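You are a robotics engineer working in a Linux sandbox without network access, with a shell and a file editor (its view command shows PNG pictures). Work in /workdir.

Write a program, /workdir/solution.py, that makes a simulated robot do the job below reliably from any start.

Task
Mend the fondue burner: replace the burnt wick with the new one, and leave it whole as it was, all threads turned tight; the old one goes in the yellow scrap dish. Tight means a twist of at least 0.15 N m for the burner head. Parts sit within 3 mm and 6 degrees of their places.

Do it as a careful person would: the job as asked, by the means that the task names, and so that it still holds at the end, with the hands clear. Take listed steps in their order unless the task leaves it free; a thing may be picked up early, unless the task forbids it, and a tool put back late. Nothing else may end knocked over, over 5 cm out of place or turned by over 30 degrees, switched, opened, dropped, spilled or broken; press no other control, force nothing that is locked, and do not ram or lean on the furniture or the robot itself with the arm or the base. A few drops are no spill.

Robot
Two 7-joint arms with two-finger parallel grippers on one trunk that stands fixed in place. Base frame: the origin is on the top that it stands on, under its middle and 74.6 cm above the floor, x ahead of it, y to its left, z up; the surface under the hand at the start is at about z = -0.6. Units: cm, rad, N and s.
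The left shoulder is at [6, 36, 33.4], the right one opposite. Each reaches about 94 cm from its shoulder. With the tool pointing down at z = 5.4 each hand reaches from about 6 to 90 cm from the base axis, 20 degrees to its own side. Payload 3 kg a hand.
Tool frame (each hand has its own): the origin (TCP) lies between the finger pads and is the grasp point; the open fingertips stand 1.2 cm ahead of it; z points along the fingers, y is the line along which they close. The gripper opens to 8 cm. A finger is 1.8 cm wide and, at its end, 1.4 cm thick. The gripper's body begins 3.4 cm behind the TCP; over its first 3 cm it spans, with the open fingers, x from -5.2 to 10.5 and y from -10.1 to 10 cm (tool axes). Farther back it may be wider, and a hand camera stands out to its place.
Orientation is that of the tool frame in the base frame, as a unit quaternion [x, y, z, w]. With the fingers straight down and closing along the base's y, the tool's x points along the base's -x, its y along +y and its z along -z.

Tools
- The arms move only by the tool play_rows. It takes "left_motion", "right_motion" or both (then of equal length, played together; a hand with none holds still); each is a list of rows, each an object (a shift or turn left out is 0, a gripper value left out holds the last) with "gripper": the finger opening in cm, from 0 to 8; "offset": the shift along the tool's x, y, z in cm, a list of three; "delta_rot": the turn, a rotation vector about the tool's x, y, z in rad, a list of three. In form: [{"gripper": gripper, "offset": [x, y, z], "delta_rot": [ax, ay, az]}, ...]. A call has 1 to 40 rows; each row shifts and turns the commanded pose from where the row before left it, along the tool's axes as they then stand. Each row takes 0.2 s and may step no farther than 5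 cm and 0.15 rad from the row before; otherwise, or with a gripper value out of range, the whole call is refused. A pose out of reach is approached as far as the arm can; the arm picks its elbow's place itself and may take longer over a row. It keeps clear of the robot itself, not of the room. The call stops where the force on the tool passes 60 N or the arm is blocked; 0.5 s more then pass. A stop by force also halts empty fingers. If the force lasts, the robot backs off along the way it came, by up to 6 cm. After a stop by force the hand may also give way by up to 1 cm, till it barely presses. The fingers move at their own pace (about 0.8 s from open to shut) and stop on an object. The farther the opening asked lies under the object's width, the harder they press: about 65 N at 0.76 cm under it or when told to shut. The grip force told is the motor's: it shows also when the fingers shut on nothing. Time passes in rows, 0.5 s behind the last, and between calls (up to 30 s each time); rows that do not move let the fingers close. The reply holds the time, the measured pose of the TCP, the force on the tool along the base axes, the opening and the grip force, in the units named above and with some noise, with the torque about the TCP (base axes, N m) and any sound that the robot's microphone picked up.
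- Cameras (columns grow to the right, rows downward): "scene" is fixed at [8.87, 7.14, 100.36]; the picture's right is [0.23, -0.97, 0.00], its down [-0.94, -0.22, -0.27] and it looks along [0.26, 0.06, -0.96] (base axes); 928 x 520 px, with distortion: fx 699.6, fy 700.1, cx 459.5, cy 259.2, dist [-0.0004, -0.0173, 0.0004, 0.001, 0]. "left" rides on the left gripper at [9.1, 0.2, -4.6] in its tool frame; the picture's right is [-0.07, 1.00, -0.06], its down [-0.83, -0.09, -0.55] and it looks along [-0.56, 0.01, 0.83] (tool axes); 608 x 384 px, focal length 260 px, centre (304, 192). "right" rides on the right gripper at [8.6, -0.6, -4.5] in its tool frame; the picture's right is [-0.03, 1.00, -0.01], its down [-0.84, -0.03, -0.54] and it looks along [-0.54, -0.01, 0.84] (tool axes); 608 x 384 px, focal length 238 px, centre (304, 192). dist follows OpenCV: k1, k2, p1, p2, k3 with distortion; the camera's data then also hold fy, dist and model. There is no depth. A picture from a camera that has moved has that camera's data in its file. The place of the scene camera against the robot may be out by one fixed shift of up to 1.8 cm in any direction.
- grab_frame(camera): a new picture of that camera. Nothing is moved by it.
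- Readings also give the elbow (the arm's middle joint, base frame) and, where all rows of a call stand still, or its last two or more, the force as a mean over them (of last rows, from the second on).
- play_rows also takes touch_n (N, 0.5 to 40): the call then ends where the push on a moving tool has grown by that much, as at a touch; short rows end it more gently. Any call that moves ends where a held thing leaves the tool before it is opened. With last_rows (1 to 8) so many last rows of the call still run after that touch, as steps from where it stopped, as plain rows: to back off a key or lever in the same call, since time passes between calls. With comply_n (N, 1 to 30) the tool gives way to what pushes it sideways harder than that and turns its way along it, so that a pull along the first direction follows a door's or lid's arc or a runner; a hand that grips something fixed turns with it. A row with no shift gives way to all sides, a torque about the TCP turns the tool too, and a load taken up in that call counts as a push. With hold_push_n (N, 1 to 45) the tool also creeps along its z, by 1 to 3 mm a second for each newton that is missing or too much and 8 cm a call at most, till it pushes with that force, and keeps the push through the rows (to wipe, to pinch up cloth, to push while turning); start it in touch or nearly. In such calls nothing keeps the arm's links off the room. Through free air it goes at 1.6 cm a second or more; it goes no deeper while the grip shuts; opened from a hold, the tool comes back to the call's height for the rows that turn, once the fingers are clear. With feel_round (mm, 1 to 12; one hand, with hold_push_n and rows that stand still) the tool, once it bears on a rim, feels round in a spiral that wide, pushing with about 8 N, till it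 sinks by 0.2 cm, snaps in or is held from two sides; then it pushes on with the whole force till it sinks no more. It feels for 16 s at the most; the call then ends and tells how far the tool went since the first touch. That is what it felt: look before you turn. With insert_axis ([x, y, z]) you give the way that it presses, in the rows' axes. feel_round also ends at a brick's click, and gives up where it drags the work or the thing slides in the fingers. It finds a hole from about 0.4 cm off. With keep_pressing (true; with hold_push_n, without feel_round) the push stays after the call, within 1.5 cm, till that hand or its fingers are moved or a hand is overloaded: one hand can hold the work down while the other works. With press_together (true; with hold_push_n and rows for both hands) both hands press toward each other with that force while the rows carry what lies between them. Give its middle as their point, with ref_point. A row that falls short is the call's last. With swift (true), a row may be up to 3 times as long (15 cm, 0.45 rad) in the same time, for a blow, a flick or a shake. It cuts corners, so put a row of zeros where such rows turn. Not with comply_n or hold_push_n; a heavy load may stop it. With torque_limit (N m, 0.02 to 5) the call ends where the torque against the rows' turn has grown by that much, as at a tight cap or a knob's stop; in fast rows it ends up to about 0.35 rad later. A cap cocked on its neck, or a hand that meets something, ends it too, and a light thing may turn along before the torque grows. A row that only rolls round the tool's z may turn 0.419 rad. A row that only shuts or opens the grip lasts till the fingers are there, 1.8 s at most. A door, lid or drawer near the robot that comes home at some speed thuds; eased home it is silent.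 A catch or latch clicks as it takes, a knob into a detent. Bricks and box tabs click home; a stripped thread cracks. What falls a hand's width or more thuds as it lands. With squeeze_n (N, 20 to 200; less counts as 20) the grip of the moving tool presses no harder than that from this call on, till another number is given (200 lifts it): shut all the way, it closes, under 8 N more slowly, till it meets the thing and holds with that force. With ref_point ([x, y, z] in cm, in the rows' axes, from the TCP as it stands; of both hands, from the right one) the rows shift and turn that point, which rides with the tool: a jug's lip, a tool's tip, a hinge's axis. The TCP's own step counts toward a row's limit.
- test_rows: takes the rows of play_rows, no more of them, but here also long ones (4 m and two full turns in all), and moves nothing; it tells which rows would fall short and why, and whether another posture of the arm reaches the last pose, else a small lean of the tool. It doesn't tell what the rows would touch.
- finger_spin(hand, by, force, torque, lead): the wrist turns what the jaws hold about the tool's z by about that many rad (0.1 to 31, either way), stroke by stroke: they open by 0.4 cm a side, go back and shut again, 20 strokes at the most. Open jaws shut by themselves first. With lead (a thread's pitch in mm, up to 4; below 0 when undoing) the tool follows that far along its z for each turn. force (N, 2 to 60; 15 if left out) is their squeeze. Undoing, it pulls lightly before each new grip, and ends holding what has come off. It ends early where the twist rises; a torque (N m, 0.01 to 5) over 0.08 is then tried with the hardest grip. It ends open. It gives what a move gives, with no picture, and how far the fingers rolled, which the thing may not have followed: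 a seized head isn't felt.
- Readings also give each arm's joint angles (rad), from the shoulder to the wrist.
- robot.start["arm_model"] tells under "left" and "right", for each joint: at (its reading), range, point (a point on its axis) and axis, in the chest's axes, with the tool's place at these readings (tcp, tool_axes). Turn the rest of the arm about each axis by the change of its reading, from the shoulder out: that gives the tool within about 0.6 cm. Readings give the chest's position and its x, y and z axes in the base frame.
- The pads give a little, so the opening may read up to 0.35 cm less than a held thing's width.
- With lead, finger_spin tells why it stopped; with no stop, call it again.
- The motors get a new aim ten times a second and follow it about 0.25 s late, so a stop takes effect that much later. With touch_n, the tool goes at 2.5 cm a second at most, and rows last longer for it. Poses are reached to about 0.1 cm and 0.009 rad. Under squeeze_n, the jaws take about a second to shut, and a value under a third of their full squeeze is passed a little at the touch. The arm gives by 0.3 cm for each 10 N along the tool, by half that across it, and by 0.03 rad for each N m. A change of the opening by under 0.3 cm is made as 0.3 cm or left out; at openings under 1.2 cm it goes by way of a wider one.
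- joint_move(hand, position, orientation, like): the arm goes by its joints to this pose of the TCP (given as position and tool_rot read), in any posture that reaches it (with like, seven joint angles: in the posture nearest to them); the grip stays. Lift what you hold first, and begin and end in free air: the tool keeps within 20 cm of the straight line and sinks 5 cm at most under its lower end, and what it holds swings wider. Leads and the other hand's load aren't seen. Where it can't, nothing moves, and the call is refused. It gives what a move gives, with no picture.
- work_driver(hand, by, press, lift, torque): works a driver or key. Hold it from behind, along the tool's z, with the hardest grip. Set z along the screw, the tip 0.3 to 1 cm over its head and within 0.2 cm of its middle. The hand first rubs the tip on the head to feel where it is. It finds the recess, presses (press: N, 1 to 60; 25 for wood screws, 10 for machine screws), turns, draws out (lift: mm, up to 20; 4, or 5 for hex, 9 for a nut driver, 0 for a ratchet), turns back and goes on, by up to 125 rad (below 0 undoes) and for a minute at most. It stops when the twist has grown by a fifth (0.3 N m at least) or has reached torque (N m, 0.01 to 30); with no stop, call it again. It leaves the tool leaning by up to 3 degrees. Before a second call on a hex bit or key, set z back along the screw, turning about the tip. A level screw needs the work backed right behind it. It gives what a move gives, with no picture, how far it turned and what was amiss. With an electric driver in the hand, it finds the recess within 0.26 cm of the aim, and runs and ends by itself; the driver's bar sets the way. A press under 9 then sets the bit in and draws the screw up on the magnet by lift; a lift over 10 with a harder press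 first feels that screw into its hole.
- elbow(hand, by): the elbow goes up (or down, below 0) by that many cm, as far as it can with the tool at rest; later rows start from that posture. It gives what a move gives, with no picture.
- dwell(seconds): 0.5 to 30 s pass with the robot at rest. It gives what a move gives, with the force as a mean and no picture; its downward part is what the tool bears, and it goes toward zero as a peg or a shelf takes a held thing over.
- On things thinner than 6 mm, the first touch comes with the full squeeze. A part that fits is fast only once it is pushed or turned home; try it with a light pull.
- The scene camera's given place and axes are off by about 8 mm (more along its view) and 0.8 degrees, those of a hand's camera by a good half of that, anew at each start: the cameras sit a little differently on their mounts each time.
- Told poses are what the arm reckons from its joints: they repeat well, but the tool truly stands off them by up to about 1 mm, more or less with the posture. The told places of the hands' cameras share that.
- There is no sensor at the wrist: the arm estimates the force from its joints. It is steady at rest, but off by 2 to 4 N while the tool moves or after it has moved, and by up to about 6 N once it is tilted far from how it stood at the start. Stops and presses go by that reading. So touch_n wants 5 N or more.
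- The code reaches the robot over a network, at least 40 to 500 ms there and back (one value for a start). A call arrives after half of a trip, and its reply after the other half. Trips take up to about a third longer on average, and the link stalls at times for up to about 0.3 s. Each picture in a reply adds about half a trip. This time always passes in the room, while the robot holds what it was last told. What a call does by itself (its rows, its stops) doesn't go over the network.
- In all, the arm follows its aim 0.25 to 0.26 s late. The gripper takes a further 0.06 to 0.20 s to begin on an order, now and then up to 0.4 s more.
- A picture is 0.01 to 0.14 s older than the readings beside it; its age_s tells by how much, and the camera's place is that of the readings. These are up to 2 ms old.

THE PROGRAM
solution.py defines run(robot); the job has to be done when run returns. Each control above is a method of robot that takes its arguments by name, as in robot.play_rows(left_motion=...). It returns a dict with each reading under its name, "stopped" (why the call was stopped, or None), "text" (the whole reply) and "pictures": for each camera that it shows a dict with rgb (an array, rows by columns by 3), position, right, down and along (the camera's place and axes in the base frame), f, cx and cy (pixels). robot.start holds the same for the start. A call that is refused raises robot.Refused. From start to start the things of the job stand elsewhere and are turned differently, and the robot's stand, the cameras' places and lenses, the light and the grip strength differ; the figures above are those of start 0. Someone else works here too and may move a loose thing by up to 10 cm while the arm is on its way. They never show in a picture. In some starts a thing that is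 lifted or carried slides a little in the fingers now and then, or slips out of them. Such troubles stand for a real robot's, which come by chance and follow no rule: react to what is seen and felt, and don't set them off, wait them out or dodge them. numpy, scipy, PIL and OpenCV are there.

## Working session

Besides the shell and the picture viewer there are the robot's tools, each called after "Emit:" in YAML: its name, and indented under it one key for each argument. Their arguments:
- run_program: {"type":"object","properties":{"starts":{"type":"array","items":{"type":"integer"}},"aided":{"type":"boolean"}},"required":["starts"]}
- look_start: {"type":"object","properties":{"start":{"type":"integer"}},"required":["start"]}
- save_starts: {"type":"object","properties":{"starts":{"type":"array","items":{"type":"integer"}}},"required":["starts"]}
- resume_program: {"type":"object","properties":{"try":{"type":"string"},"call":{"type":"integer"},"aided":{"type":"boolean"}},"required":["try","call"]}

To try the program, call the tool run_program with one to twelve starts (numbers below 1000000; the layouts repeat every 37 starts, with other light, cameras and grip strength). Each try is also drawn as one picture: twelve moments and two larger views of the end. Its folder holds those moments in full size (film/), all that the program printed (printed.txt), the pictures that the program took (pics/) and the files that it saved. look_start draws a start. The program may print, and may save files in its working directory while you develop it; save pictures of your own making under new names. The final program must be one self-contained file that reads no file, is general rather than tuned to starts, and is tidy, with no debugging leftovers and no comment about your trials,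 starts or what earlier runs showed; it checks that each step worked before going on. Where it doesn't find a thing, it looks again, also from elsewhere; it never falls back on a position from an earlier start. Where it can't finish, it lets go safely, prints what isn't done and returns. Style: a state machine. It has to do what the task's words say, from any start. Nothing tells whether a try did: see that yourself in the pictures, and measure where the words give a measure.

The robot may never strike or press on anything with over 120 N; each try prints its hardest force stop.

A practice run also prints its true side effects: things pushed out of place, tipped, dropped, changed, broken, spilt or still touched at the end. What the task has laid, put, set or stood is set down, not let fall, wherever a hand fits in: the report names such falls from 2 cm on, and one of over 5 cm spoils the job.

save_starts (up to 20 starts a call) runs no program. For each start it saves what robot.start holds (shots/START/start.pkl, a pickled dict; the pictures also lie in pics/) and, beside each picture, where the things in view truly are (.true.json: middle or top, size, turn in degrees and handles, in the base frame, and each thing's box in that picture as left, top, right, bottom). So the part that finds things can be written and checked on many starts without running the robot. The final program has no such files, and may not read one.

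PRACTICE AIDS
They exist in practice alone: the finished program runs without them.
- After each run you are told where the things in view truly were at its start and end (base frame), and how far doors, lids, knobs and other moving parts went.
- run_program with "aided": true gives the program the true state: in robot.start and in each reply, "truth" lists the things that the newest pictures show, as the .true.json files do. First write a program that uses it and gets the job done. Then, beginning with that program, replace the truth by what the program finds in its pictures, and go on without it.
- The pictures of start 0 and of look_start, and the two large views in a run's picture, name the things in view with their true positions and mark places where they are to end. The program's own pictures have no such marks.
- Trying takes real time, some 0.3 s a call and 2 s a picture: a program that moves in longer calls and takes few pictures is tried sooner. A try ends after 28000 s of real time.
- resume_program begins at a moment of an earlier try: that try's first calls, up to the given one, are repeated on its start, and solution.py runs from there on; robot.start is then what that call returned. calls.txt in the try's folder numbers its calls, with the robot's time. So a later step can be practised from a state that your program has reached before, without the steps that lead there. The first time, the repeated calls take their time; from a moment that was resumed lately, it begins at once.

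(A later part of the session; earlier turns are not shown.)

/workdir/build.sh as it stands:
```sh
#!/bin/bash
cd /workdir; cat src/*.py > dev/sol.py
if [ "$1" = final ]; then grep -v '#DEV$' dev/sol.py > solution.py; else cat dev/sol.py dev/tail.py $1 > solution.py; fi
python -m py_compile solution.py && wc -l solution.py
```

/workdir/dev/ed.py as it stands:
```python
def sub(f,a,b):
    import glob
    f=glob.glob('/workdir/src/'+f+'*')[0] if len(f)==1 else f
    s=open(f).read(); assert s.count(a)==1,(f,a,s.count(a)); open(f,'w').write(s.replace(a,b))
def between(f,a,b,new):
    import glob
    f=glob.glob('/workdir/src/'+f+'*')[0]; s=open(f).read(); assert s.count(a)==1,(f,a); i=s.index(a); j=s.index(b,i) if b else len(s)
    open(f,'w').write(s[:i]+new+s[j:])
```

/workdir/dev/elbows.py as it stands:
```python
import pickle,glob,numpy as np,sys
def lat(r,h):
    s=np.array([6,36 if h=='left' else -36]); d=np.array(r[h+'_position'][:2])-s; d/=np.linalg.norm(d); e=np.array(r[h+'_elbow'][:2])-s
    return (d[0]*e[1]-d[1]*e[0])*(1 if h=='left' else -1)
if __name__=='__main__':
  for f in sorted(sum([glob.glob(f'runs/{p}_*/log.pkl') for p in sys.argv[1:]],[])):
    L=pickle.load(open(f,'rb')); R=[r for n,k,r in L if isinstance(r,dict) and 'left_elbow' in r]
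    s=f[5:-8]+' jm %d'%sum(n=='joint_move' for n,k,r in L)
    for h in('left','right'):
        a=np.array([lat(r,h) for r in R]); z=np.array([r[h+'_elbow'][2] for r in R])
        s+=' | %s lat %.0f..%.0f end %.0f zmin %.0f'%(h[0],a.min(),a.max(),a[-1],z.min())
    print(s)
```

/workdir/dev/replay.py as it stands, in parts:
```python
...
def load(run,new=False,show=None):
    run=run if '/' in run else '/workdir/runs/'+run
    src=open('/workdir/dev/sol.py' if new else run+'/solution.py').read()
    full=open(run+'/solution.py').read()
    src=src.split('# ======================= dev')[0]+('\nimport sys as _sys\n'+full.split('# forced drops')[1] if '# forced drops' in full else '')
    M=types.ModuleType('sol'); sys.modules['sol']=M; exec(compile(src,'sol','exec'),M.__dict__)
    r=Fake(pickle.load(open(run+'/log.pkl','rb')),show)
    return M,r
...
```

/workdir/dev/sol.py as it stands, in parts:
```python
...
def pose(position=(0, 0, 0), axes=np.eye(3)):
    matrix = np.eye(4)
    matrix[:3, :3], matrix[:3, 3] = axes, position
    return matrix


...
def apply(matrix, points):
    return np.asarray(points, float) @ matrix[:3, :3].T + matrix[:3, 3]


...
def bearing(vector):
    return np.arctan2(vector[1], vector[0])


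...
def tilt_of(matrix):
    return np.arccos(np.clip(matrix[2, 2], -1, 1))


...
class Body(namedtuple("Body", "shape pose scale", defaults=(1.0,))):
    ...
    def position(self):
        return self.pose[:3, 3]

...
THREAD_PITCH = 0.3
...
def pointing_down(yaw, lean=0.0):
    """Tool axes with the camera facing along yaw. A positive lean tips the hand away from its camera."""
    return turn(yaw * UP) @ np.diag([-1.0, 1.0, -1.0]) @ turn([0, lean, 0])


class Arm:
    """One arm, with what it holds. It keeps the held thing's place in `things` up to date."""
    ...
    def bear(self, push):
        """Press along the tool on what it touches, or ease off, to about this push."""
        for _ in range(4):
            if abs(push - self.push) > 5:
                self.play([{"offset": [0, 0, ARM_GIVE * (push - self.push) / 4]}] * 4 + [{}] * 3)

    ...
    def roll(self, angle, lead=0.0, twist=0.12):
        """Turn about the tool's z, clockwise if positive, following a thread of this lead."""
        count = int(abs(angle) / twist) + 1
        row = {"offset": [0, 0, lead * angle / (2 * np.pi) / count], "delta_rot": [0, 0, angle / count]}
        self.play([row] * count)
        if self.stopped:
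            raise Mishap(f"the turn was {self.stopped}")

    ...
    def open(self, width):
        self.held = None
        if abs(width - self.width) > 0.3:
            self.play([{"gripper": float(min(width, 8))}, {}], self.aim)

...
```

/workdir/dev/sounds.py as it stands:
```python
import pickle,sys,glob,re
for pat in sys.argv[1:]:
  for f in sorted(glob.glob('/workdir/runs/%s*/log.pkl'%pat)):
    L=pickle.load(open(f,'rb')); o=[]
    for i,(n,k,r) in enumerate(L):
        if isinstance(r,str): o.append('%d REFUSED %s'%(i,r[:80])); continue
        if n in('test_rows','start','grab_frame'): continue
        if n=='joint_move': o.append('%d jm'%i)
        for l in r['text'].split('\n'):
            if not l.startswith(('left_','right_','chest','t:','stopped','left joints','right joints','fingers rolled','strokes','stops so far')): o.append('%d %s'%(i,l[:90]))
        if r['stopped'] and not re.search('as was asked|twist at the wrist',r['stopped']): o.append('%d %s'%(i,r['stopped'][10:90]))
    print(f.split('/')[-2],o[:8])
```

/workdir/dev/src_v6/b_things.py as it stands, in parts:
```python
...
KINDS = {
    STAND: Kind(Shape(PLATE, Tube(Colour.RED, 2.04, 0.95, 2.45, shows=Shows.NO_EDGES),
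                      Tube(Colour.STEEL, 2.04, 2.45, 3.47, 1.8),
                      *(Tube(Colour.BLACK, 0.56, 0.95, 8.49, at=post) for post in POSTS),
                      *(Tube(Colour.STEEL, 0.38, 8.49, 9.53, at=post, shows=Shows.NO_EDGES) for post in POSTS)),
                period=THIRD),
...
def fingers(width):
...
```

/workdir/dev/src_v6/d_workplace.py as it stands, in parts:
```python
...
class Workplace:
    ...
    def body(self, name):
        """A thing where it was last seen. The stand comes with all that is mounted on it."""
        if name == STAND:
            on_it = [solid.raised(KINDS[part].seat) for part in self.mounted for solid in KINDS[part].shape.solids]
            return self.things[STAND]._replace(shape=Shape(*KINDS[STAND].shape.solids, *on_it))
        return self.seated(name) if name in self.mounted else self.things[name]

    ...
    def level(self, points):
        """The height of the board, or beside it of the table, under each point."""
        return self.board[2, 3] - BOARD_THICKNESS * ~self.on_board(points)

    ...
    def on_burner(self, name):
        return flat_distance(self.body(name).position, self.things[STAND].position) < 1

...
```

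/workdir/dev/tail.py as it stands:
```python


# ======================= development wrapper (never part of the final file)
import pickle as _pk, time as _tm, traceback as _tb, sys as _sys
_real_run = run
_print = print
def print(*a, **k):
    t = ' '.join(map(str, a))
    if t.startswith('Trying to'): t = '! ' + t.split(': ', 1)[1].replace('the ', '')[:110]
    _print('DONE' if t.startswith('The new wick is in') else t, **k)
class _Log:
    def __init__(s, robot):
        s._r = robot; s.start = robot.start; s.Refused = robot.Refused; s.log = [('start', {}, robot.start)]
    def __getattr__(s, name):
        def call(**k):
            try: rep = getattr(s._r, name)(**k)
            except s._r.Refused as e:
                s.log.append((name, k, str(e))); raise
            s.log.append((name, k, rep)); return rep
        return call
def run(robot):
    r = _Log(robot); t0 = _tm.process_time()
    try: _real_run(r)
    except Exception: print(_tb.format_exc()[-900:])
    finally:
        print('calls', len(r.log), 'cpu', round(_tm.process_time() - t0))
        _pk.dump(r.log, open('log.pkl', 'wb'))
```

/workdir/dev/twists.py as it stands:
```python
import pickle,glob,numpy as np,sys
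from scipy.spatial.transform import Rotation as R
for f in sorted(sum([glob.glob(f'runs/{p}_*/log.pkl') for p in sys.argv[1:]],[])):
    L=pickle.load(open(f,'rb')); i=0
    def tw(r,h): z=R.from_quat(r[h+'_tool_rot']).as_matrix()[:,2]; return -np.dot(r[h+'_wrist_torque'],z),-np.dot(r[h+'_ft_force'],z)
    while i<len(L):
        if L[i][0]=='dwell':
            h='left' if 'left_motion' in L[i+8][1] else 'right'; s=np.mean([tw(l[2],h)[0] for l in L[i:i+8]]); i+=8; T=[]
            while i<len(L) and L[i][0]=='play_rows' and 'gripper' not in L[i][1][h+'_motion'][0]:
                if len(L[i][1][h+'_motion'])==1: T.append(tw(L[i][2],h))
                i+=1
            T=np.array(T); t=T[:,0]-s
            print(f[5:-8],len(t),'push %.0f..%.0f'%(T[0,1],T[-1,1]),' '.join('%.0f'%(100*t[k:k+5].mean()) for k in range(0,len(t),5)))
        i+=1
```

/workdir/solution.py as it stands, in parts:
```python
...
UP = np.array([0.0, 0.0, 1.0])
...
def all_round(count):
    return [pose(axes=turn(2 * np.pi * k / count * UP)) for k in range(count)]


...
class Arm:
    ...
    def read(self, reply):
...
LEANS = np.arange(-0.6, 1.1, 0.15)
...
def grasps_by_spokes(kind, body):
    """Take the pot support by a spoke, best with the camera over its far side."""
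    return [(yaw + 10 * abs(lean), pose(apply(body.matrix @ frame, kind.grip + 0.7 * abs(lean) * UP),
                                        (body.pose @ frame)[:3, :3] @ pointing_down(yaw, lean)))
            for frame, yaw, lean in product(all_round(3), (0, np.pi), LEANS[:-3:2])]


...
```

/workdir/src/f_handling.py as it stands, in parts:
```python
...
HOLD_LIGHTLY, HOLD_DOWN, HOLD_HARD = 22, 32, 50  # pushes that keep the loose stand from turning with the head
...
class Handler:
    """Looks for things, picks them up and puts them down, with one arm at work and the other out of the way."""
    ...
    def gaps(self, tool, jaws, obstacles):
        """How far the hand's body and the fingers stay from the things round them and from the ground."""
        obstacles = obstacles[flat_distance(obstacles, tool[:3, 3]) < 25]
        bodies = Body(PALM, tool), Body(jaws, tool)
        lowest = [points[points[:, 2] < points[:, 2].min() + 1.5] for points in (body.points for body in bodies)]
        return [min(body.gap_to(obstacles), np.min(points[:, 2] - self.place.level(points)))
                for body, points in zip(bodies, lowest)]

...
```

```bash
cd /workdir && cat > dev/g156.py <<'EOF'
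import sys; sys.path.insert(0,'dev')
from replay import *
import glob
for run in sys.argv[1:]:
    M,r=load(run)
    orig=M.Handler.plan_grasp; out=[]
    def pg(self,name,orig=orig):
        t=orig(self,name)
        b=self.place.body(name)
        if not self.place.on_burner(name):
            up=M.pose(M.apply(b.matrix,M.KINDS[name].grip),M.pointing_down(0))
            out.append('%s z-lvl %.2f tilt %.2f gap %.2f lean %.2f'%(name[-4:],b.position[2]-self.place.level(b.position[None])[0],M.tilt_of(b.pose),self.gaps(up,M.fingers(2.6),np.array([[0,0,99.]]))[1],M.tilt_of(-t)))
        return t
    M.Handler.plan_grasp=pg; M.print=lambda *a,**k:None
    try: M.run(r)
    except End as e: print(e)
    print(run); print('\n'.join(o for o in out if o.startswith('port')))
EOF
python dev/g156.py 055_start156 & python dev/g156.py 055_start155 > /tmp/o2; wait; cat /tmp/o2; sed -n 15,75p src/b_things.py; grep -n "def confirm" -A22 src/d_workplace.py;  grep -n "def match" -A32 src/d_workplace.py
```

```text
055_start156
port z-lvl -0.25 tilt 0.00 gap -0.08 lean 0.00
port z-lvl -0.31 tilt 0.00 gap -0.15 lean 0.60
port z-lvl -0.26 tilt 0.00 gap -0.10 lean 0.00
port z-lvl -0.31 tilt 0.00 gap -0.15 lean 0.60
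port z-lvl -0.27 tilt 0.00 gap -0.11 lean 0.60
port z-lvl -0.27 tilt 0.00 gap -0.11 lean 0.60
port z-lvl -0.28 tilt 0.00 gap -0.12 lean 0.60
port z-lvl -0.27 tilt 0.00 gap -0.11 lean 0.60
port z-lvl -0.27 tilt 0.00 gap -0.11 lean 0.60
port z-lvl -0.29 tilt 0.00 gap -0.13 lean 0.60
port z-lvl -0.27 tilt 0.00 gap -0.11 lean 0.60
port z-lvl -0.28 tilt 0.00 gap -0.12 lean 0.60
port z-lvl -0.27 tilt 0.00 gap -0.11 lean 0.60
port z-lvl -0.28 tilt 0.00 gap -0.12 lean 0.60
port z-lvl -0.27 tilt 0.00 gap -0.10 lean 0.60
port z-lvl -0.26 tilt 0.00 gap -0.10 lean 0.00
055_start155
port z-lvl 0.12 tilt 0.00 gap 0.28 lean 0.00
port z-lvl 0.13 tilt 0.00 gap 0.28 lean 0.00
FINGERTIP = 1.2

# grip: where the TCP holds it; width and opening: of the jaws, shut on it and round it; seat: its height in the
# burner; period: the turn after which it looks the same (0 if round); two_way: either end may be up.
Kind = namedtuple("Kind", "shape period seat grip width opening squeeze two_way", defaults=(None,) * 5 + (False,))

STAND, SUPPORT, SNUFFER, HEAD = "burner stand", "pot support", "snuffer", "burner head"
OLD_WICK, NEW_WICK, DISH = "burnt wick", "new wick", "scrap dish"


def wick(colour):
    return Kind(Shape(Tube(colour, 1.51, 0, 1, shows=Shows.OUTLINE), Tube(colour, 1.7, 0.24, 2.73, shows=Shows.OUTLINE),
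                      Tube(colour, 1.58, 2, 2.9)),
                period=0, seat=1.91, grip=(0, 0, 2.95), width=3.33, opening=4.8, squeeze=20, two_way=True)


KINDS = {
    STAND: Kind(Shape(PLATE, Tube(Colour.RED, 2.04, 0.95, 2.45, shows=Shows.NO_EDGES),
                      Tube(Colour.STEEL, 2.04, 2.45, 3.47, 1.8),
                      *(Tube(Colour.BLACK, 0.56, 0.95, 8.49, at=post) for post in POSTS),
                      *(Tube(Colour.STEEL, 0.38, 8.49, 9.53, at=post, shows=Shows.NO_EDGES) for post in POSTS)),
                period=THIRD),
    SUPPORT: Kind(Shape(Tube(Colour.BLACK, 5.5, 0, 1.13, 4.755), Tube(Colour.BLACK, 1.2, 0, 1.13),
                        *(Tube(Colour.BLACK, 0.9, 0, 1.13, 0.5, post) for post in POSTS),
                        *(Bar(Colour.BLACK, (0.8, -0.45, 0.05), (6, 0.45, 1.08), frame) for frame in all_round(3))),
                  period=THIRD, seat=8.49, grip=(2.6, 0, 1.35), width=0.93, opening=2.6, squeeze=200),
    SNUFFER: Kind(Shape(Tube(Colour.STEEL, 1.68, 0, 1.06, 1.45), Tube(Colour.STEEL, 1.62, 1, 1.25),
                        Tube(Colour.BROWN, 0.69, 1.25, 2.64, shows=Shows.OUTLINE)),
                  period=0, seat=5.43, grip=(0, 0, 2.78), width=1.31, opening=3.2, squeeze=30),
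    HEAD: Kind(Shape(Tube(Colour.COPPER, 2.485, 0, 2.735, 2.1), Tube(Colour.COPPER, 2.3, 2.6, 2.955),
                     Tube(Colour.COPPER, 1.29, 2.8, 3.49), Tube(Colour.COPPER, 1.05, 3.4, 3.7, 1.01)),
               period=0, seat=2.48, grip=(0, 0, 4.22), width=2.52, opening=3.8, squeeze=200),
    OLD_WICK: wick(Colour.BLACK),
    NEW_WICK: wick(Colour.CREAM),
    DISH: Kind(Shape(Bar(Colour.YELLOW, (-4.3, -4.3, 0), (4.3, 4.3, DISH_FLOOR), shows=Shows.NO_EDGES),
                     *(Bar(Colour.YELLOW, (4.3, -4.2, 0), (4.7, 4.2, 2.1), frame, Shows.OUTLINE)
                       for frame in all_round(4))),
               period=np.pi / 2),
}

TRUNK = Shape(Tube(Colour.BLACK, 7, 0, 20, 6))
PALM = Shape(Bar(Colour.STEEL, (-2.1, -10.1, -10), (2.1, 10.1, -3.4)),
             Bar(Colour.STEEL, (-3.3, -10.5, -11), (3.3, 10.5, -6.4)),
             Bar(Colour.STEEL, (0, -3, -11), (7.3, 3, -3.4)),
             Bar(Colour.STEEL, (-5.2, -3, -11), (9, 3, -4.45)),
             Bar(Colour.STEEL, (6.5, -5, -11), (10.6, 5, -5.7)),
             Tube(Colour.STEEL, 6, -30, -9))


@lru_cache
def fingers(width):
    inner = width / 2
    return Shape(*(Bar(colour, low, high, frame) for frame in all_round(2) for colour, low, high in (
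        (Colour.BLACK, (-0.85, inner, -0.6), (0.85, inner + 0.96, FINGERTIP)),
        (Colour.STEEL, (-0.9, inner + 0.96, -0.6), (0.9, inner + 1.4, FINGERTIP)),
        (Colour.STEEL, (-1, inner + 0.2, -2), (1, inner + 2.4, -0.6)),
        (Colour.STEEL, (-1, inner + 0.2, -3.4), (1, inner + 3.2, -2)))))


274:    def confirm(self, name, views):
275-        """Refine a thing's place, if it is still about where it was. If in doubt, try it turned or tipped."""
276-        kind, last, views = KINDS[name], self.body(name), [self.singled_out(name, view) for view in views]
277-        matches = [self.match(name, views, last)]
278-        if rank(matches[0]) < BEYOND_DOUBT:
279-            about_middle = pose(-last.shape.height / 2 * last.scale * UP)
280-            matches += [self.match(name, views, last._replace(pose=pose(last.middle, axes) @ about_middle))
281-                        for axes in (ways_to_stand(kind, yaw_of(last.pose)) if kind.period else ways_to_tumble(kind))]
282-        return self.accept(name, matches, 0.9 * PLAUSIBLE)
283-
284-    def accept(self, name, matches, least=0.0):
285-        """Take the best match for the thing's place, if it is good enough. Gives its merit, or 0."""
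286-        merit, body = max(matches, key=rank, default=(0, None))
287-        if merit <= least:
288-            return 0
289-        self.things[name] = body
290-        return merit
291-
292-    def doubt(self, name):
293-        self.mirages.append((name, self.body(name).middle))
294-
295-    def spot(self, name, view, least=0.0):
296-        """Find a thing in a hand's picture: where it was, on its seat, or as far as it may have slid or rolled."""
257:    def match(self, name, views, body):
258-        """Fit a resting thing to the pictures. Gives its merit, 0 if it isn't there, and the fitted body."""
259-        others, yaw = self.all_but(name), 0.2 if KINDS[name].period else 0
260-        lift = 0.03 if name in (STAND, DISH) else 0.3 if len(views) == 1 else 1.0
261-        upright = tilt_of(body.pose) < TOPPLES_AT
262-        level = body._replace(pose=pose(body.position, turn(swing(body.pose[:3, 2], UP)) @ body.pose[:3, :3]))
263-        best = fit(views, level if upright else body, others,
264-                   spreads((1, 1, lift), (0, 0, yaw if upright else 0.3), size=0.04 * (name == DISH)))
265-        if name not in (STAND, DISH):
266-            start = best.body if tilt_of(body.pose) < 0.1 else body
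267-            tipped = fit(views, start, others, spreads((1, 1, lift), (0.25, 0.25, yaw)),
268-                         frame=pose(start.middle, start.pose[:3, :3]))
269-            if tipped.score > best.score + 0.07 and apart(tipped.body.pose, best.body.pose)[1] > 0.06:
270-                best = tipped
271-        alike = max(likeness(view, best.body, others)[0] for view in views)
272-        return (best.score + alike / 2) * (best.score > FITS_WELL and alike > LIKE_ENOUGH), best.body
273-
274-    def confirm(self, name, views):
275-        """Refine a thing's place, if it is still about where it was. If in doubt, try it turned or tipped."""
276-        kind, last, views = KINDS[name], self.body(name), [self.singled_out(name, view) for view in views]
277-        matches = [self.match(name, views, last)]
278-        if rank(matches[0]) < BEYOND_DOUBT:
279-            about_middle = pose(-last.shape.height / 2 * last.scale * UP)
280-            matches += [self.match(name, views, last._replace(pose=pose(last.middle, axes) @ about_middle))
281-                        for axes in (ways_to_stand(kind, yaw_of(last.pose)) if kind.period else ways_to_tumble(kind))]
282-        return self.accept(name, matches, 0.9 * PLAUSIBLE)
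283-
284-    def accept(self, name, matches, least=0.0):
285-        """Take the best match for the thing's place, if it is good enough. Gives its merit, or 0."""
286-        merit, body = max(matches, key=rank, default=(0, None))
287-        if merit <= least:
288-            return 0
289-        self.things[name] = body
```

```bash
cd /workdir && python - <<'EOF'
import sys; sys.path.insert(0,'dev')
from ed import *
between('f','def grasps_by_spokes','def grasps_standing','''def grasps_by_spokes(kind, body):
    """Take the pot support by a spoke: best upright, deep, and with the camera over its far side."""
    return [(yaw + 10 * abs(lean) + 14 * raised,
             pose(apply(body.matrix @ frame, kind.grip + (0.7 * abs(lean) + raised) * UP),
                  (body.pose @ frame)[:3, :3] @ pointing_down(yaw, lean)))
            for frame, yaw, lean, raised in product(all_round(3), (0, np.pi), LEANS[:-3:2], (0, 0.2, 0.4))]


''')
EOF
./build.sh; sed -i 's/M,r=load(run)/M,r=load(run,new=True)/' dev/g156.py; python dev/g156.py 055_start156 & python dev/g156.py 055_start155 > /tmp/o2; wait; cat /tmp/o2
sed -i 's/            T=np.array(T); t=/            if not T: continue\n            T=np.array(T); t=/' dev/twists.py; python dev/twists.py 055
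./build.sh final; md5sum solution.py; grep -n "print(" solution.py; awk 'length>120' solution.py | wc -l; python -m pyflakes solution.py 2>&1 | head; rm -rf dev/src_v7; cp -r src dev/src_v7
```

```text
1880 solution.py
diverged at 478: test_rows for play_rows
055_start156
port z-lvl -0.25 tilt 0.00 gap -0.08 lean 0.00
port z-lvl -0.31 tilt 0.00 gap -0.15 lean 0.00
055_start155
port z-lvl 0.12 tilt 0.00 gap 0.28 lean 0.00
port z-lvl 0.13 tilt 0.00 gap 0.28 lean 0.00
055_start148 44 push 30..23 10 12 22 26 25 16 40 35 55
055_start149 41 push 30..24 5 4 6 4 25 31 24 47 65
055_start150 23 push 28..27 8 16 18 17 50
055_start151 24 push 27..26 13 20 15 28 48
055_start152 30 push 30..26 9 16 30 37 39 52
055_start153 59 push 31..28 15 19 16 24 22 20 24 41 28 19 32 57
055_start154 21 push 28..29 5 7 8 13 66
055_start155 26 push 32..29 11 14 7 14 28 81
055_start156 23 push 28..27 7 16 31 36 59
055_start157 34 push 29..24 2 -0 -1 -10 13 30 51
055_start158 103 push 32..24 12 13 8 9 9 25 18 13 9 6 21 47 41 42 36 27 13 9 5 19 35
055_start159 77 push 30..25 18 16 14 8 12 29 41 36 43 31 24 24 20 25 36 43
1849 solution.py
81a4b5716783c9058c0822250c424842  solution.py
1697:                print(f"Trying to {state.value}: {trouble}.")
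1700:        print("The new wick is in, the burner is whole with its head tight, and the burnt wick is in the dish.")
1706:            print(f"While getting clear: {trouble}.")
1722:        print("Not done: " + "; ".join(step.value for step in steps[steps.index(state):-1]) + ".")
0
python3.13: No module named pyflakes
```

```bash
cd /workdir && python - <<'EOF'
import pickle
for s in (158,159):
    L=pickle.load(open(f'runs/055_start{s}/log.pkl','rb'))
    d=[i for i,l in enumerate(L) if l[0]=='dwell']
    i=d[-1]; print(s,i,list(L[i+1][1]),L[i][2]['left_grip_force'],L[i][2]['right_grip_force'])
    for j,l in enumerate(L):
        if l[0]=='finger_spin': print(j,l[2]['stopped'],[x for x in l[2]['text'].split('\n') if 'roll' in x or 'turn' in x][:3])
EOF
cat > dev/exp_tight.py <<'EOF'

def _real_run(robot):
    side = "left" if robot.start["left_position"][2] < 15 else "right"
    arm = Arm(robot, side, {})
    def show(tag, tw):
        r = robot.grab_frame(camera=side)
        t = {t['name']: t for t in r.get('truth') or []}
        print(tag, 'hand %.0f' % np.degrees(bearing(arm.pose[:3, 0])), 'push %.0f twist %.2f' % (arm.push, tw), arm.pose[2, 3].round(2),
              *['%s %s' % (n[7:], t[n]['yaw']) for n in ('burner head', 'burner stand') if n in t], arm.stopped[:60])
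    show('start', arm.twist)
    arm.bear(HOLD_DOWN)
    for k in range(16):
        if k == 12: arm.bear(HOLD_HARD)
        tw = []
        for _ in range(9):
            arm.roll(0.012, THREAD_PITCH); tw.append(arm.twist)
            if arm.twist > 0.75: break
        show(9 * k + len(tw), np.mean(tw))
        if arm.twist > 0.75: break
    arm.bear(0)
EOF
./build.sh dev/exp_tight.py
```

```text
158 389 ['right_motion'] 0.1 46.0
363 the twist at the wrist rose to the torque asked for ['fingers rolled: 11.048']
159 367 ['right_motion'] 0.1 31.4
341 the twist at the wrist rose to the torque asked for ['fingers rolled: 7.138']
1900 solution.py
```

Emit:
resume_program:
  try: "055_start158"
  call: 389
  aided: true

```text
start 158: the program ran to its end; ended at 962 s after 170 calls; force stops 0; side effects: fb head is still touched; picture: runs/056_start158/film.png
truly, at the start (base frame, cm): new wick middle [16.6, 25.3, 2.5], turned 141.0 degrees; snuffer middle [23.1, 5.6, 7.8], turned -98.0 degrees; pot support middle [24.2, 5.5, 10.0], turned -98.0 degrees; burner head middle [23.1, 5.6, 5.4], turned -98.0 degrees; yellow scrap dish top [30.1, 29.1, 1.5], turned -96.0 degrees; fondue burner leaflet middle [52.9, 15.6, 13.2], turned -101.0 degrees; scrap dish middle [30.1, 29.1, 2.1], turned 84.0 degrees
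truly, at the end (base frame, cm): new wick middle [22.8, 5.6, 4.4], turned -178.0 degrees; snuffer middle [29.1, 17.9, 2.4], turned -130.0 degrees; pot support middle [25.8, -12.1, 1.7], turned -110.0 degrees; burner head middle [22.8, 5.5, 5.4], turned -151.0 degrees; burnt wick middle [30.1, 29.2, 2.9], turned -90.0 degrees; yellow scrap dish top [30.1, 29.1, 1.5], turned -96.0 degrees; burner stand middle [22.8, 5.5, 5.8], turned -99.0 degrees; green work board middle [23.1, 5.7, 0.5], turned -98.0 degrees; scrap dish middle [30.1, 29.1, 2.1], turned 84.0 degrees; fondue burner leaflet middle [52.9, 15.6, 13.2], turned -101.0 degrees
start hand -68 push 2 twist 0.12 7.86 head -133.0 stand -98.0 
9 hand -74 push 27 twist 0.14 7.85 head -139.0 stand -98.0 
18 hand -80 push 28 twist 0.21 7.84 head -145.0 stand -98.0 
27 hand -86 push 28 twist 0.15 7.84 head -150.0 stand -98.0 
36 hand -92 push 27 twist 0.30 7.84 head -150.0 stand -98.0 
45 hand -99 push 26 twist 0.25 7.82 head -150.0 stand -98.0 
54 hand -105 push 26 twist 0.30 7.83 head -150.0 stand -98.0 
63 hand -110 push 24 twist 0.50 7.83 head -150.0 stand -98.0 
72 hand -117 push 26 twist 0.50 7.83 head -150.0 stand -98.0 
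81 hand -123 push 23 twist 0.27 7.83 head -150.0 stand -98.0 
90 hand -130 push 25 twist 0.20 7.83 head -150.0 stand -98.0 
99 hand -135 push 24 twist 0.30 7.84 head -150.0 stand -98.0 
108 hand -142 push 25 twist 0.47 7.82 head -150.0 stand -98.0 
117 hand -148 push 46 twist 0.47 7.83 head -151.0 stand -98.0 
126 hand -154 push 43 twist 0.43 7.82 head -151.0 stand -98.0 
135 hand -161 push 46 twist 0.40 7.82 head -151.0 stand -98.0 
144 hand -166 push 43 twist 0.40 7.82 head -151.0 stand -98.0 
calls 171 cpu 0
```

Emit:
resume_program:
  try: "055_start159"
  call: 367
  aided: true

```text
start 159: the program ran to its end; ended at 835 s after 144 calls; force stops 0; side effects: fb head is still touched; picture: runs/057_start159/film.png
truly, at the start (base frame, cm): new wick middle [23.8, 21.2, 1.8], turned 144.0 degrees; snuffer middle [32.4, 3.5, 7.0], turned -95.0 degrees; pot support middle [33.5, 3.4, 9.2], turned -95.0 degrees; burner head middle [32.4, 3.5, 4.7], turned -95.0 degrees; yellow scrap dish top [36.6, 29.5, 0.8], turned 59.0 degrees; fondue burner leaflet middle [62.2, 20.8, 12.6], turned -94.0 degrees; scrap dish middle [36.6, 29.5, 1.5], turned -121.0 degrees; burner stand middle [32.4, 3.5, 5.1], turned -95.0 degrees; green work board middle [32.4, 3.5, -0.1], turned -95.0 degrees
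truly, at the end (base frame, cm): new wick middle [32.2, 3.3, 3.7], turned -173.0 degrees; pot support middle [31.6, -20.4, 1.0], turned -90.0 degrees; burner head middle [32.2, 3.3, 4.7], turned 20.0 degrees; burnt wick middle [36.7, 29.5, 2.2], turned -110.0 degrees; yellow scrap dish top [36.6, 29.5, 0.8], turned 59.0 degrees; burner stand middle [32.2, 3.3, 5.1], turned -96.0 degrees; green work board middle [32.4, 3.5, -0.1], turned -95.0 degrees; scrap dish middle [36.6, 29.5, 1.5], turned -121.0 degrees; fondue burner leaflet middle [62.2, 20.8, 12.6], turned -94.0 degrees
start hand -65 push 2 twist -0.01 7.09 head 34.0 stand -95.0 
9 hand -71 push 26 twist 0.17 7.08 head 29.0 stand -95.0 
18 hand -77 push 26 twist 0.11 7.07 head 24.0 stand -95.0 
27 hand -83 push 25 twist 0.23 7.07 head 21.0 stand -95.0 
36 hand -89 push 25 twist 0.35 7.06 head 21.0 stand -95.0 
45 hand -95 push 24 twist 0.40 7.07 head 21.0 stand -95.0 
54 hand -101 push 24 twist 0.36 7.07 head 21.0 stand -95.0 
63 hand -108 push 23 twist 0.26 7.06 head 21.0 stand -95.0 
72 hand -114 push 24 twist 0.30 7.07 head 21.0 stand -95.0 
81 hand -120 push 22 twist 0.48 7.08 head 21.0 stand -95.0 
90 hand -126 push 22 twist 0.41 7.06 head 21.0 stand -95.0 
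99 hand -133 push 22 twist 0.31 7.07 head 21.0 stand -95.0 
108 hand -139 push 22 twist 0.17 7.06 head 21.0 stand -95.0 
117 hand -145 push 43 twist 0.25 6.91 head 21.0 stand -95.0 
119 hand -146 push 43 twist 0.69 6.91 head 21.0 stand -95.0 
calls 145 cpu 0
```

```bash
cd /workdir && python - <<'EOF'
import sys; sys.path.insert(0,'dev')
from ed import *
sub('g','''            arm.roll(0.012, THREAD_PITCH)
''','''            if len(twists) % 40 == 0:  # the fingers or the stand may be slipping
                arm.bear(HOLD_HARD)
            arm.roll(0.012, THREAD_PITCH)
''')
EOF
./build.sh
```

```text
1882 solution.py
```

Emit:
run_program:
  starts: [160,161,162,163,164,165,166,167,168,169,170,171]

```text
start 160: the program ran to its end; ended at 920 s after 472 calls; force stops 0; side effects: none; picture: runs/058_start160/film.png
truly, at the start (base frame, cm): new wick middle [19.8, 23.0, 2.5], turned 171.0 degrees; snuffer middle [32.7, 7.9, 7.9], turned -85.0 degrees; pot support middle [33.8, 8.0, 10.3], turned -85.0 degrees; burner head middle [32.7, 7.9, 5.5], turned -85.0 degrees; yellow scrap dish top [34.9, 29.5, 1.4], turned 87.0 degrees; fondue burner leaflet middle [55.1, 34.6, 13.1], turned -85.0 degrees; burner stand middle [32.7, 7.9, 5.9], turned -85.0 degrees; scrap dish middle [34.9, 29.5, 2.1], turned -93.0 degrees; green work board middle [32.7, 7.9, 0.5], turned -85.0 degrees
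truly, at the end (base frame, cm): snuffer middle [32.6, 8.0, 7.9], turned -15.0 degrees; pot support middle [33.7, 8.0, 10.3], turned -86.0 degrees; burner head middle [32.7, 8.0, 5.5], turned 159.0 degrees; burnt wick middle [35.1, 29.6, 2.9], turned -91.0 degrees; yellow scrap dish top [34.9, 29.5, 1.4], turned 87.0 degrees; fondue burner leaflet middle [55.1, 34.6, 13.1], turned -85.0 degrees
loosen 30 25 5 -1 0
tight 31 0.03 10 19 22 27 43 74
turned -0.01
DONE
calls 473 cpu 77

start 161: the program ran to its end; ended at 788 s after 449 calls; force stops 0; side effects: none; picture: runs/058_start161/film.png
truly, at the start (base frame, cm): new wick middle [27.5, 22.0, 2.4], turned 60.0 degrees; snuffer middle [35.3, 1.9, 7.8], turned -91.0 degrees; pot support middle [36.4, 1.9, 10.1], turned -91.0 degrees; burner head middle [35.3, 1.9, 5.3], turned -91.0 degrees; yellow scrap dish top [38.0, 23.3, 1.4], turned 103.0 degrees; fondue burner leaflet middle [61.9, 13.6, 13.1], turned -95.0 degrees; scrap dish middle [38.0, 23.3, 2.0], turned -77.0 degrees; burner stand middle [35.3, 1.9, 5.8], turned -91.0 degrees; green work board middle [35.3, 1.9, 0.4], turned -91.0 degrees
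truly, at the end (base frame, cm): snuffer middle [35.4, 2.0, 7.8], turned -90.0 degrees; pot support middle [36.6, 1.9, 10.1], turned -91.0 degrees; burner head middle [35.4, 1.9, 5.3], turned 177.0 degrees; burnt wick middle [38.0, 23.3, 2.8], turned -152.0 degrees; yellow scrap dish top [38.0, 23.3, 1.4], turned 103.0 degrees
loosen 31 23 21 17 7
tight 23 -0.09 23 22 46 49 57 62
! pot support slipped out of fingers.
turned -0.0
DONE
calls 450 cpu 68

start 162: the program ran to its end; ended at 1006 s after 524 calls; force stops 0; side effects: none; picture: runs/058_start162/film.png
truly, at the start (base frame, cm): new wick middle [24.4, 16.5, 2.5], turned -30.0 degrees; snuffer middle [34.1, -2.0, 7.8], turned -103.0 degrees; pot support middle [35.2, -2.3, 10.2], turned -103.0 degrees; burner head middle [34.1, -2.0, 5.4], turned -103.0 degrees; yellow scrap dish top [40.7, 21.2, 1.4], turned 174.0 degrees; scrap dish middle [40.7, 21.2, 2.0], turned -6.0 degrees; fondue burner leaflet middle [65.2, 4.0, 13.1], turned -103.0 degrees; burner stand middle [34.1, -2.0, 5.8], turned -103.0 degrees; green work board middle [34.1, -2.0, 0.4], turned -103.0 degrees
truly, at the end (base frame, cm): snuffer middle [34.2, -1.9, 7.8], turned -34.0 degrees; pot support middle [35.3, -2.3, 10.2], turned -103.0 degrees; burner head middle [34.2, -2.0, 5.4], turned 47.0 degrees; burnt wick middle [40.6, 21.2, 2.8], turned -30.0 degrees; yellow scrap dish top [40.7, 21.1, 1.4], turned 174.0 degrees
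loosen 27 23 19 8 9
loosen 47 -3 12 7 -2
tight 31 -0.08 16 14 18 44 62 65
turned -0.4
DONE
calls 525 cpu 81

start 163: the program ran to its end; ended at 1017 s after 458 calls; force stops 0; side effects: none; picture: runs/058_start163/film.png
truly, at the start (base frame, cm): new wick middle [21.0, 19.1, 0.5], turned -147.0 degrees; snuffer middle [34.9, 0.6, 7.0], turned -96.0 degrees; pot support middle [36.1, 0.5, 9.3], turned -96.0 degrees; burner head middle [34.9, 0.6, 4.6], turned -96.0 degrees; yellow scrap dish top [41.0, 21.6, 0.6], turned 164.0 degrees; fondue burner leaflet middle [62.0, 5.8, 12.3], turned -97.0 degrees; scrap dish middle [41.0, 21.6, 1.3], turned -16.0 degrees; burner stand middle [34.9, 0.6, 5.0], turned -96.0 degrees
truly, at the end (base frame, cm): snuffer middle [34.5, 0.8, 7.0], turned -97.0 degrees; pot support middle [35.6, 0.8, 9.3], turned -96.0 degrees; burner head middle [34.6, 0.9, 4.6], turned 40.0 degrees; burnt wick middle [40.9, 21.7, 2.0], turned -50.0 degrees; yellow scrap dish top [41.0, 21.6, 0.6], turned 164.0 degrees
loosen 32 23 14 15 7
tight 25 0.0 7 3 2 14 40 69
turned -0.01
DONE
calls 459 cpu 73

start 164: the program ran to its end; ended at 960 s after 493 calls; force stops 0; side effects: none; picture: runs/058_start164/film.png
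truly, at the start (base frame, cm): new wick middle [55.7, -19.8, 1.9], turned 86.0 degrees; snuffer middle [37.8, -20.7, 7.2], turned 148.0 degrees; pot support middle [37.2, -21.6, 9.5], turned 148.0 degrees; burner head middle [37.8, -20.7, 4.8], turned 148.0 degrees; yellow scrap dish top [54.9, -35.0, 0.8], turned 142.0 degrees; fondue burner leaflet middle [35.8, -51.5, 12.5], turned 147.0 degrees; scrap dish middle [54.9, -35.0, 1.5], turned -38.0 degrees; burner stand middle [37.8, -20.7, 5.2], turned 148.0 degrees; green work board middle [37.8, -20.7, -0.1], turned 148.0 degrees
truly, at the end (base frame, cm): snuffer middle [37.9, -20.8, 7.2], turned 138.0 degrees; pot support middle [37.3, -21.7, 9.5], turned 147.0 degrees; burner head middle [37.9, -20.7, 4.8], turned -52.0 degrees; burnt wick middle [54.9, -35.4, 2.3], turned 131.0 degrees; yellow scrap dish top [55.0, -35.1, 0.8], turned 142.0 degrees; fondue burner leaflet middle [35.8, -51.5, 12.5], turned 147.0 degrees
loosen 28 21 10 -1 16
tight 54 -0.14 35 32 58 49 55 65
turned -0.0
DONE
calls 494 cpu 84

start 165: the program ran to its end; ended at 913 s after 484 calls; force stops 0; side effects: none; picture: runs/058_start165/film.png
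truly, at the start (base frame, cm): new wick middle [13.0, 24.8, 1.0], turned -164.0 degrees; snuffer middle [31.0, 9.1, 7.6], turned -82.0 degrees; pot support middle [32.2, 9.3, 10.0], turned -82.0 degrees; burner head middle [31.0, 9.1, 5.1], turned -82.0 degrees; yellow scrap dish top [29.2, 27.0, 1.1], turned -172.0 degrees; fondue burner leaflet middle [57.9, 17.5, 12.8], turned -79.0 degrees; burner stand middle [31.0, 9.1, 5.6], turned -82.0 degrees; green work board middle [31.0, 9.1, 0.1], turned -82.0 degrees; scrap dish middle [29.2, 27.0, 1.7], turned 8.0 degrees
truly, at the end (base frame, cm): snuffer middle [31.1, 9.2, 7.6], turned -82.0 degrees; pot support middle [32.3, 9.3, 10.0], turned -82.0 degrees; burner head middle [31.1, 9.1, 5.1], turned 99.0 degrees; burnt wick middle [29.3, 27.2, 2.5], turned -70.0 degrees; yellow scrap dish top [29.2, 27.1, 1.1], turned -172.0 degrees
loosen 34 25 30 23 -7
tight 29 -0.11 9 10 14 31 45 63
! pot support slipped out of fingers.
turned -0.0
DONE
calls 485 cpu 83

start 166: the simulator could not run this start; take another

start 167: the program ran to its end; ended at 880 s after 490 calls; force stops 0; side effects: none; picture: runs/058_start167/film.png
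truly, at the start (base frame, cm): new wick middle [56.1, -22.6, 1.8], turned 36.0 degrees; snuffer middle [37.9, -20.7, 7.2], turned 149.0 degrees; pot support middle [37.4, -21.7, 9.5], turned 149.0 degrees; burner head middle [37.9, -20.7, 4.8], turned 149.0 degrees; yellow scrap dish top [58.8, -34.7, 0.8], turned 144.0 degrees; fondue burner leaflet middle [33.8, -50.2, 12.5], turned 149.0 degrees; scrap dish middle [58.8, -34.7, 1.5], turned -36.0 degrees; burner stand middle [37.9, -20.7, 5.2], turned 149.0 degrees; green work board middle [37.9, -20.7, -0.2], turned 149.0 degrees
truly, at the end (base frame, cm): snuffer middle [37.8, -20.6, 7.2], turned -174.0 degrees; pot support middle [37.2, -21.6, 9.5], turned 146.0 degrees; burner head middle [37.9, -20.6, 4.8], turned -35.0 degrees; burnt wick middle [58.8, -34.7, 2.2], turned 130.0 degrees; yellow scrap dish top [58.8, -34.7, 0.8], turned 144.0 degrees; fondue burner leaflet middle [34.2, -50.0, 12.5], turned 148.0 degrees
loosen 30 26 12 9 -3
tight 31 -0.09 45 49 56 59 57 69
! pot support is no longer where it was.
turned -0.05
DONE
calls 491 cpu 85

start 168: the program ran to its end; ended at 931 s after 490 calls; force stops 0; side effects: none; picture: runs/058_start168/film.png
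truly, at the start (base frame, cm): new wick middle [61.2, -11.6, 1.2], turned -97.0 degrees; snuffer middle [39.1, -17.3, 7.8], turned 150.0 degrees; pot support middle [38.5, -18.3, 10.1], turned 150.0 degrees; burner head middle [39.1, -17.3, 5.4], turned 150.0 degrees; yellow scrap dish top [58.4, -32.1, 1.4], turned 158.0 degrees; fondue burner leaflet middle [35.6, -47.8, 13.1], turned 150.0 degrees; scrap dish middle [58.4, -32.1, 2.0], turned -22.0 degrees; burner stand middle [39.1, -17.3, 5.8], turned 150.0 degrees; green work board middle [39.1, -17.3, 0.4], turned 150.0 degrees
truly, at the end (base frame, cm): snuffer middle [39.1, -17.5, 7.8], turned 159.0 degrees; pot support middle [38.6, -18.4, 10.1], turned 150.0 degrees; burner head middle [39.2, -17.4, 5.4], turned 12.0 degrees; burnt wick middle [58.5, -32.2, 2.8], turned 150.0 degrees; yellow scrap dish top [58.4, -32.1, 1.4], turned 158.0 degrees; fondue burner leaflet middle [35.6, -47.8, 13.1], turned 150.0 degrees
loosen 46 61 37 14 6 11
tight 43 -0.11 47 51 46 48 62 69
turned -0.01
DONE
calls 491 cpu 75

start 169: the program ran to its end; ended at 897 s after 495 calls; force stops 0; side effects: none; picture: runs/058_start169/film.png
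truly, at the start (base frame, cm): new wick middle [31.8, 21.5, 2.1], turned -160.0 degrees; snuffer middle [35.5, -3.8, 7.6], turned -99.0 degrees; pot support middle [36.6, -4.0, 10.0], turned -99.0 degrees; burner head middle [35.5, -3.8, 5.1], turned -99.0 degrees; yellow scrap dish top [42.2, 20.8, 1.0], turned -103.0 degrees; scrap dish middle [42.2, 20.8, 1.7], turned 77.0 degrees; fondue burner leaflet middle [64.9, 9.6, 12.8], turned -95.0 degrees
truly, at the end (base frame, cm): snuffer middle [35.4, -3.6, 7.6], turned -70.0 degrees; pot support middle [36.6, -3.8, 10.0], turned -100.0 degrees; burner head middle [35.4, -3.6, 5.1], turned 115.0 degrees; burnt wick middle [42.4, 21.3, 2.5], turned -22.0 degrees; yellow scrap dish top [42.3, 21.1, 1.0], turned -102.0 degrees
loosen 32 27 14 -1 3
! burner head slipped out of fingers.
! burnt wick slipped out of fingers.
tight 21 -0.07 20 27 26 36 52 69
turned -0.02
DONE
calls 496 cpu 97

start 170: the program ran to its end; ended at 856 s after 442 calls; force stops 0; side effects: none; picture: runs/058_start170/film.png
truly, at the start (base frame, cm): new wick middle [16.2, 19.5, 1.3], turned 41.0 degrees; snuffer middle [33.7, 6.8, 8.0], turned -82.0 degrees; pot support middle [34.9, 7.0, 10.4], turned -82.0 degrees; burner head middle [33.7, 6.8, 5.5], turned -82.0 degrees; yellow scrap dish top [29.4, 28.0, 1.5], turned -77.0 degrees; burner stand middle [33.7, 6.8, 6.0], turned -82.0 degrees; green work board middle [33.7, 6.8, 0.5], turned -82.0 degrees; fondue burner leaflet middle [59.4, 23.7, 13.1], turned -84.0 degrees; scrap dish middle [29.4, 28.0, 2.1], turned 103.0 degrees
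truly, at the end (base frame, cm): snuffer middle [33.8, 6.8, 8.0], turned -81.0 degrees; pot support middle [35.0, 7.0, 10.4], turned -82.0 degrees; burner head middle [33.8, 6.8, 5.5], turned -138.0 degrees; burnt wick middle [29.4, 28.2, 2.9], turned -71.0 degrees; yellow scrap dish top [29.4, 28.0, 1.5], turned -77.0 degrees
loosen 31 21 6 8 6
tight 21 -0.12 27 23 23 26 55 73
turned -0.0
DONE
calls 443 cpu 62

start 171: the program ran to its end; ended at 897 s after 458 calls; force stops 0; side effects: none; picture: runs/058_start171/film.png
truly, at the start (base frame, cm): new wick middle [29.4, 19.6, 1.7], turned 65.0 degrees; snuffer middle [34.9, 1.1, 6.9], turned -94.0 degrees; pot support middle [36.0, 1.0, 9.2], turned -94.0 degrees; burner head middle [34.9, 1.1, 4.6], turned -94.0 degrees; yellow scrap dish top [39.2, 22.6, 0.8], turned 147.0 degrees; fondue burner leaflet middle [63.4, 12.9, 12.4], turned -95.0 degrees; scrap dish middle [39.2, 22.6, 1.5], turned -33.0 degrees; burner stand middle [34.9, 1.1, 5.0], turned -94.0 degrees; green work board middle [34.9, 1.1, -0.2], turned -94.0 degrees
truly, at the end (base frame, cm): snuffer middle [35.0, 1.0, 6.9], turned -95.0 degrees; pot support middle [36.0, 0.9, 9.2], turned -95.0 degrees; burner head middle [34.9, 1.0, 4.6], turned -152.0 degrees; burnt wick middle [39.2, 22.5, 2.1], turned -49.0 degrees; yellow scrap dish top [39.2, 22.6, 0.8], turned 147.0 degrees
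loosen 49 25 34 44 35 14 19
tight 24 -0.17 17 15 11 9 48 72
turned -0.02
DONE
calls 459 cpu 80
```

```bash
cd /workdir && ls runs/058_start166 2>&1 | head; python dev/sounds.py 058 | cut -c1-200; python dev/elbows.py 058; ./build.sh final; md5sum solution.py; grep -n "print(\|DEV\|open(" solution.py; awk 'length>120' solution.py | wc -l; rm -rf dev/src_v7; cp -r src dev/src_v7; cp solution.py dev/final_v7.py; python - <<'EOF'
import ast,re
s=open('/workdir/solution.py').read(); t=ast.parse(s)
names=[n.name for n in ast.walk(t) if isinstance(n,(ast.FunctionDef,ast.ClassDef))]+[x.id for n in t.body if isinstance(n,ast.Assign) for tg in n.targets for x in ast.walk(tg) if isinstance(x,ast.Name)]+[a.asname or a.name for n in t.body if isinstance(n,(ast.Import,ast.ImportFrom)) for a in n.names]
print([n for n in names if len(re.findall(r'\b'+n+r'\b',s))<2 and n.upper() not in s])
EOF
head -30 solution.py
```

```text
ls: cannot access 'runs/058_start166': No such file or directory
058_start160 ['5 jm', '234 jm', '309 jm']
058_start161 ['411  row 6 (right hand): the held thing left the tool; the commanded pose is now the', '449 jm']
058_start162 ['467 jm']
058_start163 []
058_start164 []
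058_start165 ['313 jm', '315 jm', '444  row 23 (right hand): the held thing left the tool; the commanded pose is now th']
058_start167 ['299 the right upper arm leant on something, up to 5 N']
058_start168 []
058_start169 ['214  row 5 (left hand): the held thing left the tool; the commanded pose is now the ', '271 heard: thud', '271  row 9 (left hand): the held thing left the tool; the commanded pose is no
058_start170 []
058_start171 ['389 jm']
058_start160 jm 3 | l lat -14..12 end -5 zmin 52 | r lat -9..13 end 8 zmin 44
058_start161 jm 1 | l lat -0..6 end 6 zmin 64 | r lat -3..16 end -0 zmin 49
058_start162 jm 1 | l lat -18..9 end 7 zmin 47 | r lat -5..8 end 4 zmin 55
058_start163 jm 0 | l lat -12..17 end -4 zmin 48 | r lat -6..8 end 1 zmin 53
058_start164 jm 0 | l lat -2..10 end 3 zmin 50 | r lat -6..4 end 3 zmin 57
058_start165 jm 2 | l lat -0..2 end 2 zmin 64 | r lat -7..24 end 4 zmin 48
058_start167 jm 0 | l lat -2..10 end 1 zmin 50 | r lat -4..5 end 5 zmin 57
058_start168 jm 0 | l lat -3..12 end 0 zmin 52 | r lat -6..3 end 3 zmin 53
058_start169 jm 1 | l lat -6..14 end 3 zmin 44 | r lat -6..7 end 3 zmin 52
058_start170 jm 0 | l lat 0..4 end 4 zmin 64 | r lat -4..11 end 5 zmin 48
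058_start171 jm 1 | l lat -3..11 end 5 zmin 52 | r lat -3..14 end -0 zmin 53
1851 solution.py
e88eda8d138d1bab5ec7bc795ac8f54c  solution.py
1019:    def open(self, width):
1401:        self.arm.open(self.opening_for(name, tool))
1437:        arm.open(KINDS[HEAD].opening)
1556:        arm.open(arm.width + 1.0)
1697:                print(f"Trying to {state.value}: {trouble}.")
1700:        print("The new wick is in, the burner is whole with its head tight, and the burnt wick is in the dish.")
1706:            print(f"While getting clear: {trouble}.")
1712:                arm.open(arm.width + 1.0)
1722:        print("Not done: " + "; ".join(step.value for step in steps[steps.index(state):-1]) + ".")
0
[]
"""Mend the fondue burner: take it apart, scrap the burnt wick, fit the new one and build it up again.

Lengths are in cm, angles in rad, forces in N. A pose is a 4 x 4 matrix in the base frame.
The file runs from the bottom up: shapes, sight, the workplace, the arms, handling, and the state machine.
"""
from collections import Counter, namedtuple
from contextlib import suppress
from copy import copy
from enum import Enum, IntEnum
from functools import lru_cache
from itertools import product

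import cv2
import numpy as np
from scipy import ndimage
from scipy.spatial.transform import Rotation

UP = np.array([0.0, 0.0, 1.0])
THIRD = 2 * np.pi / 3


class Mishap(Exception):
    """A step did not work out and has to be tried again."""


class NoRoom(Mishap):
    """The hand can't get to a place."""


# ---------------------------------------------------------------- poses
```

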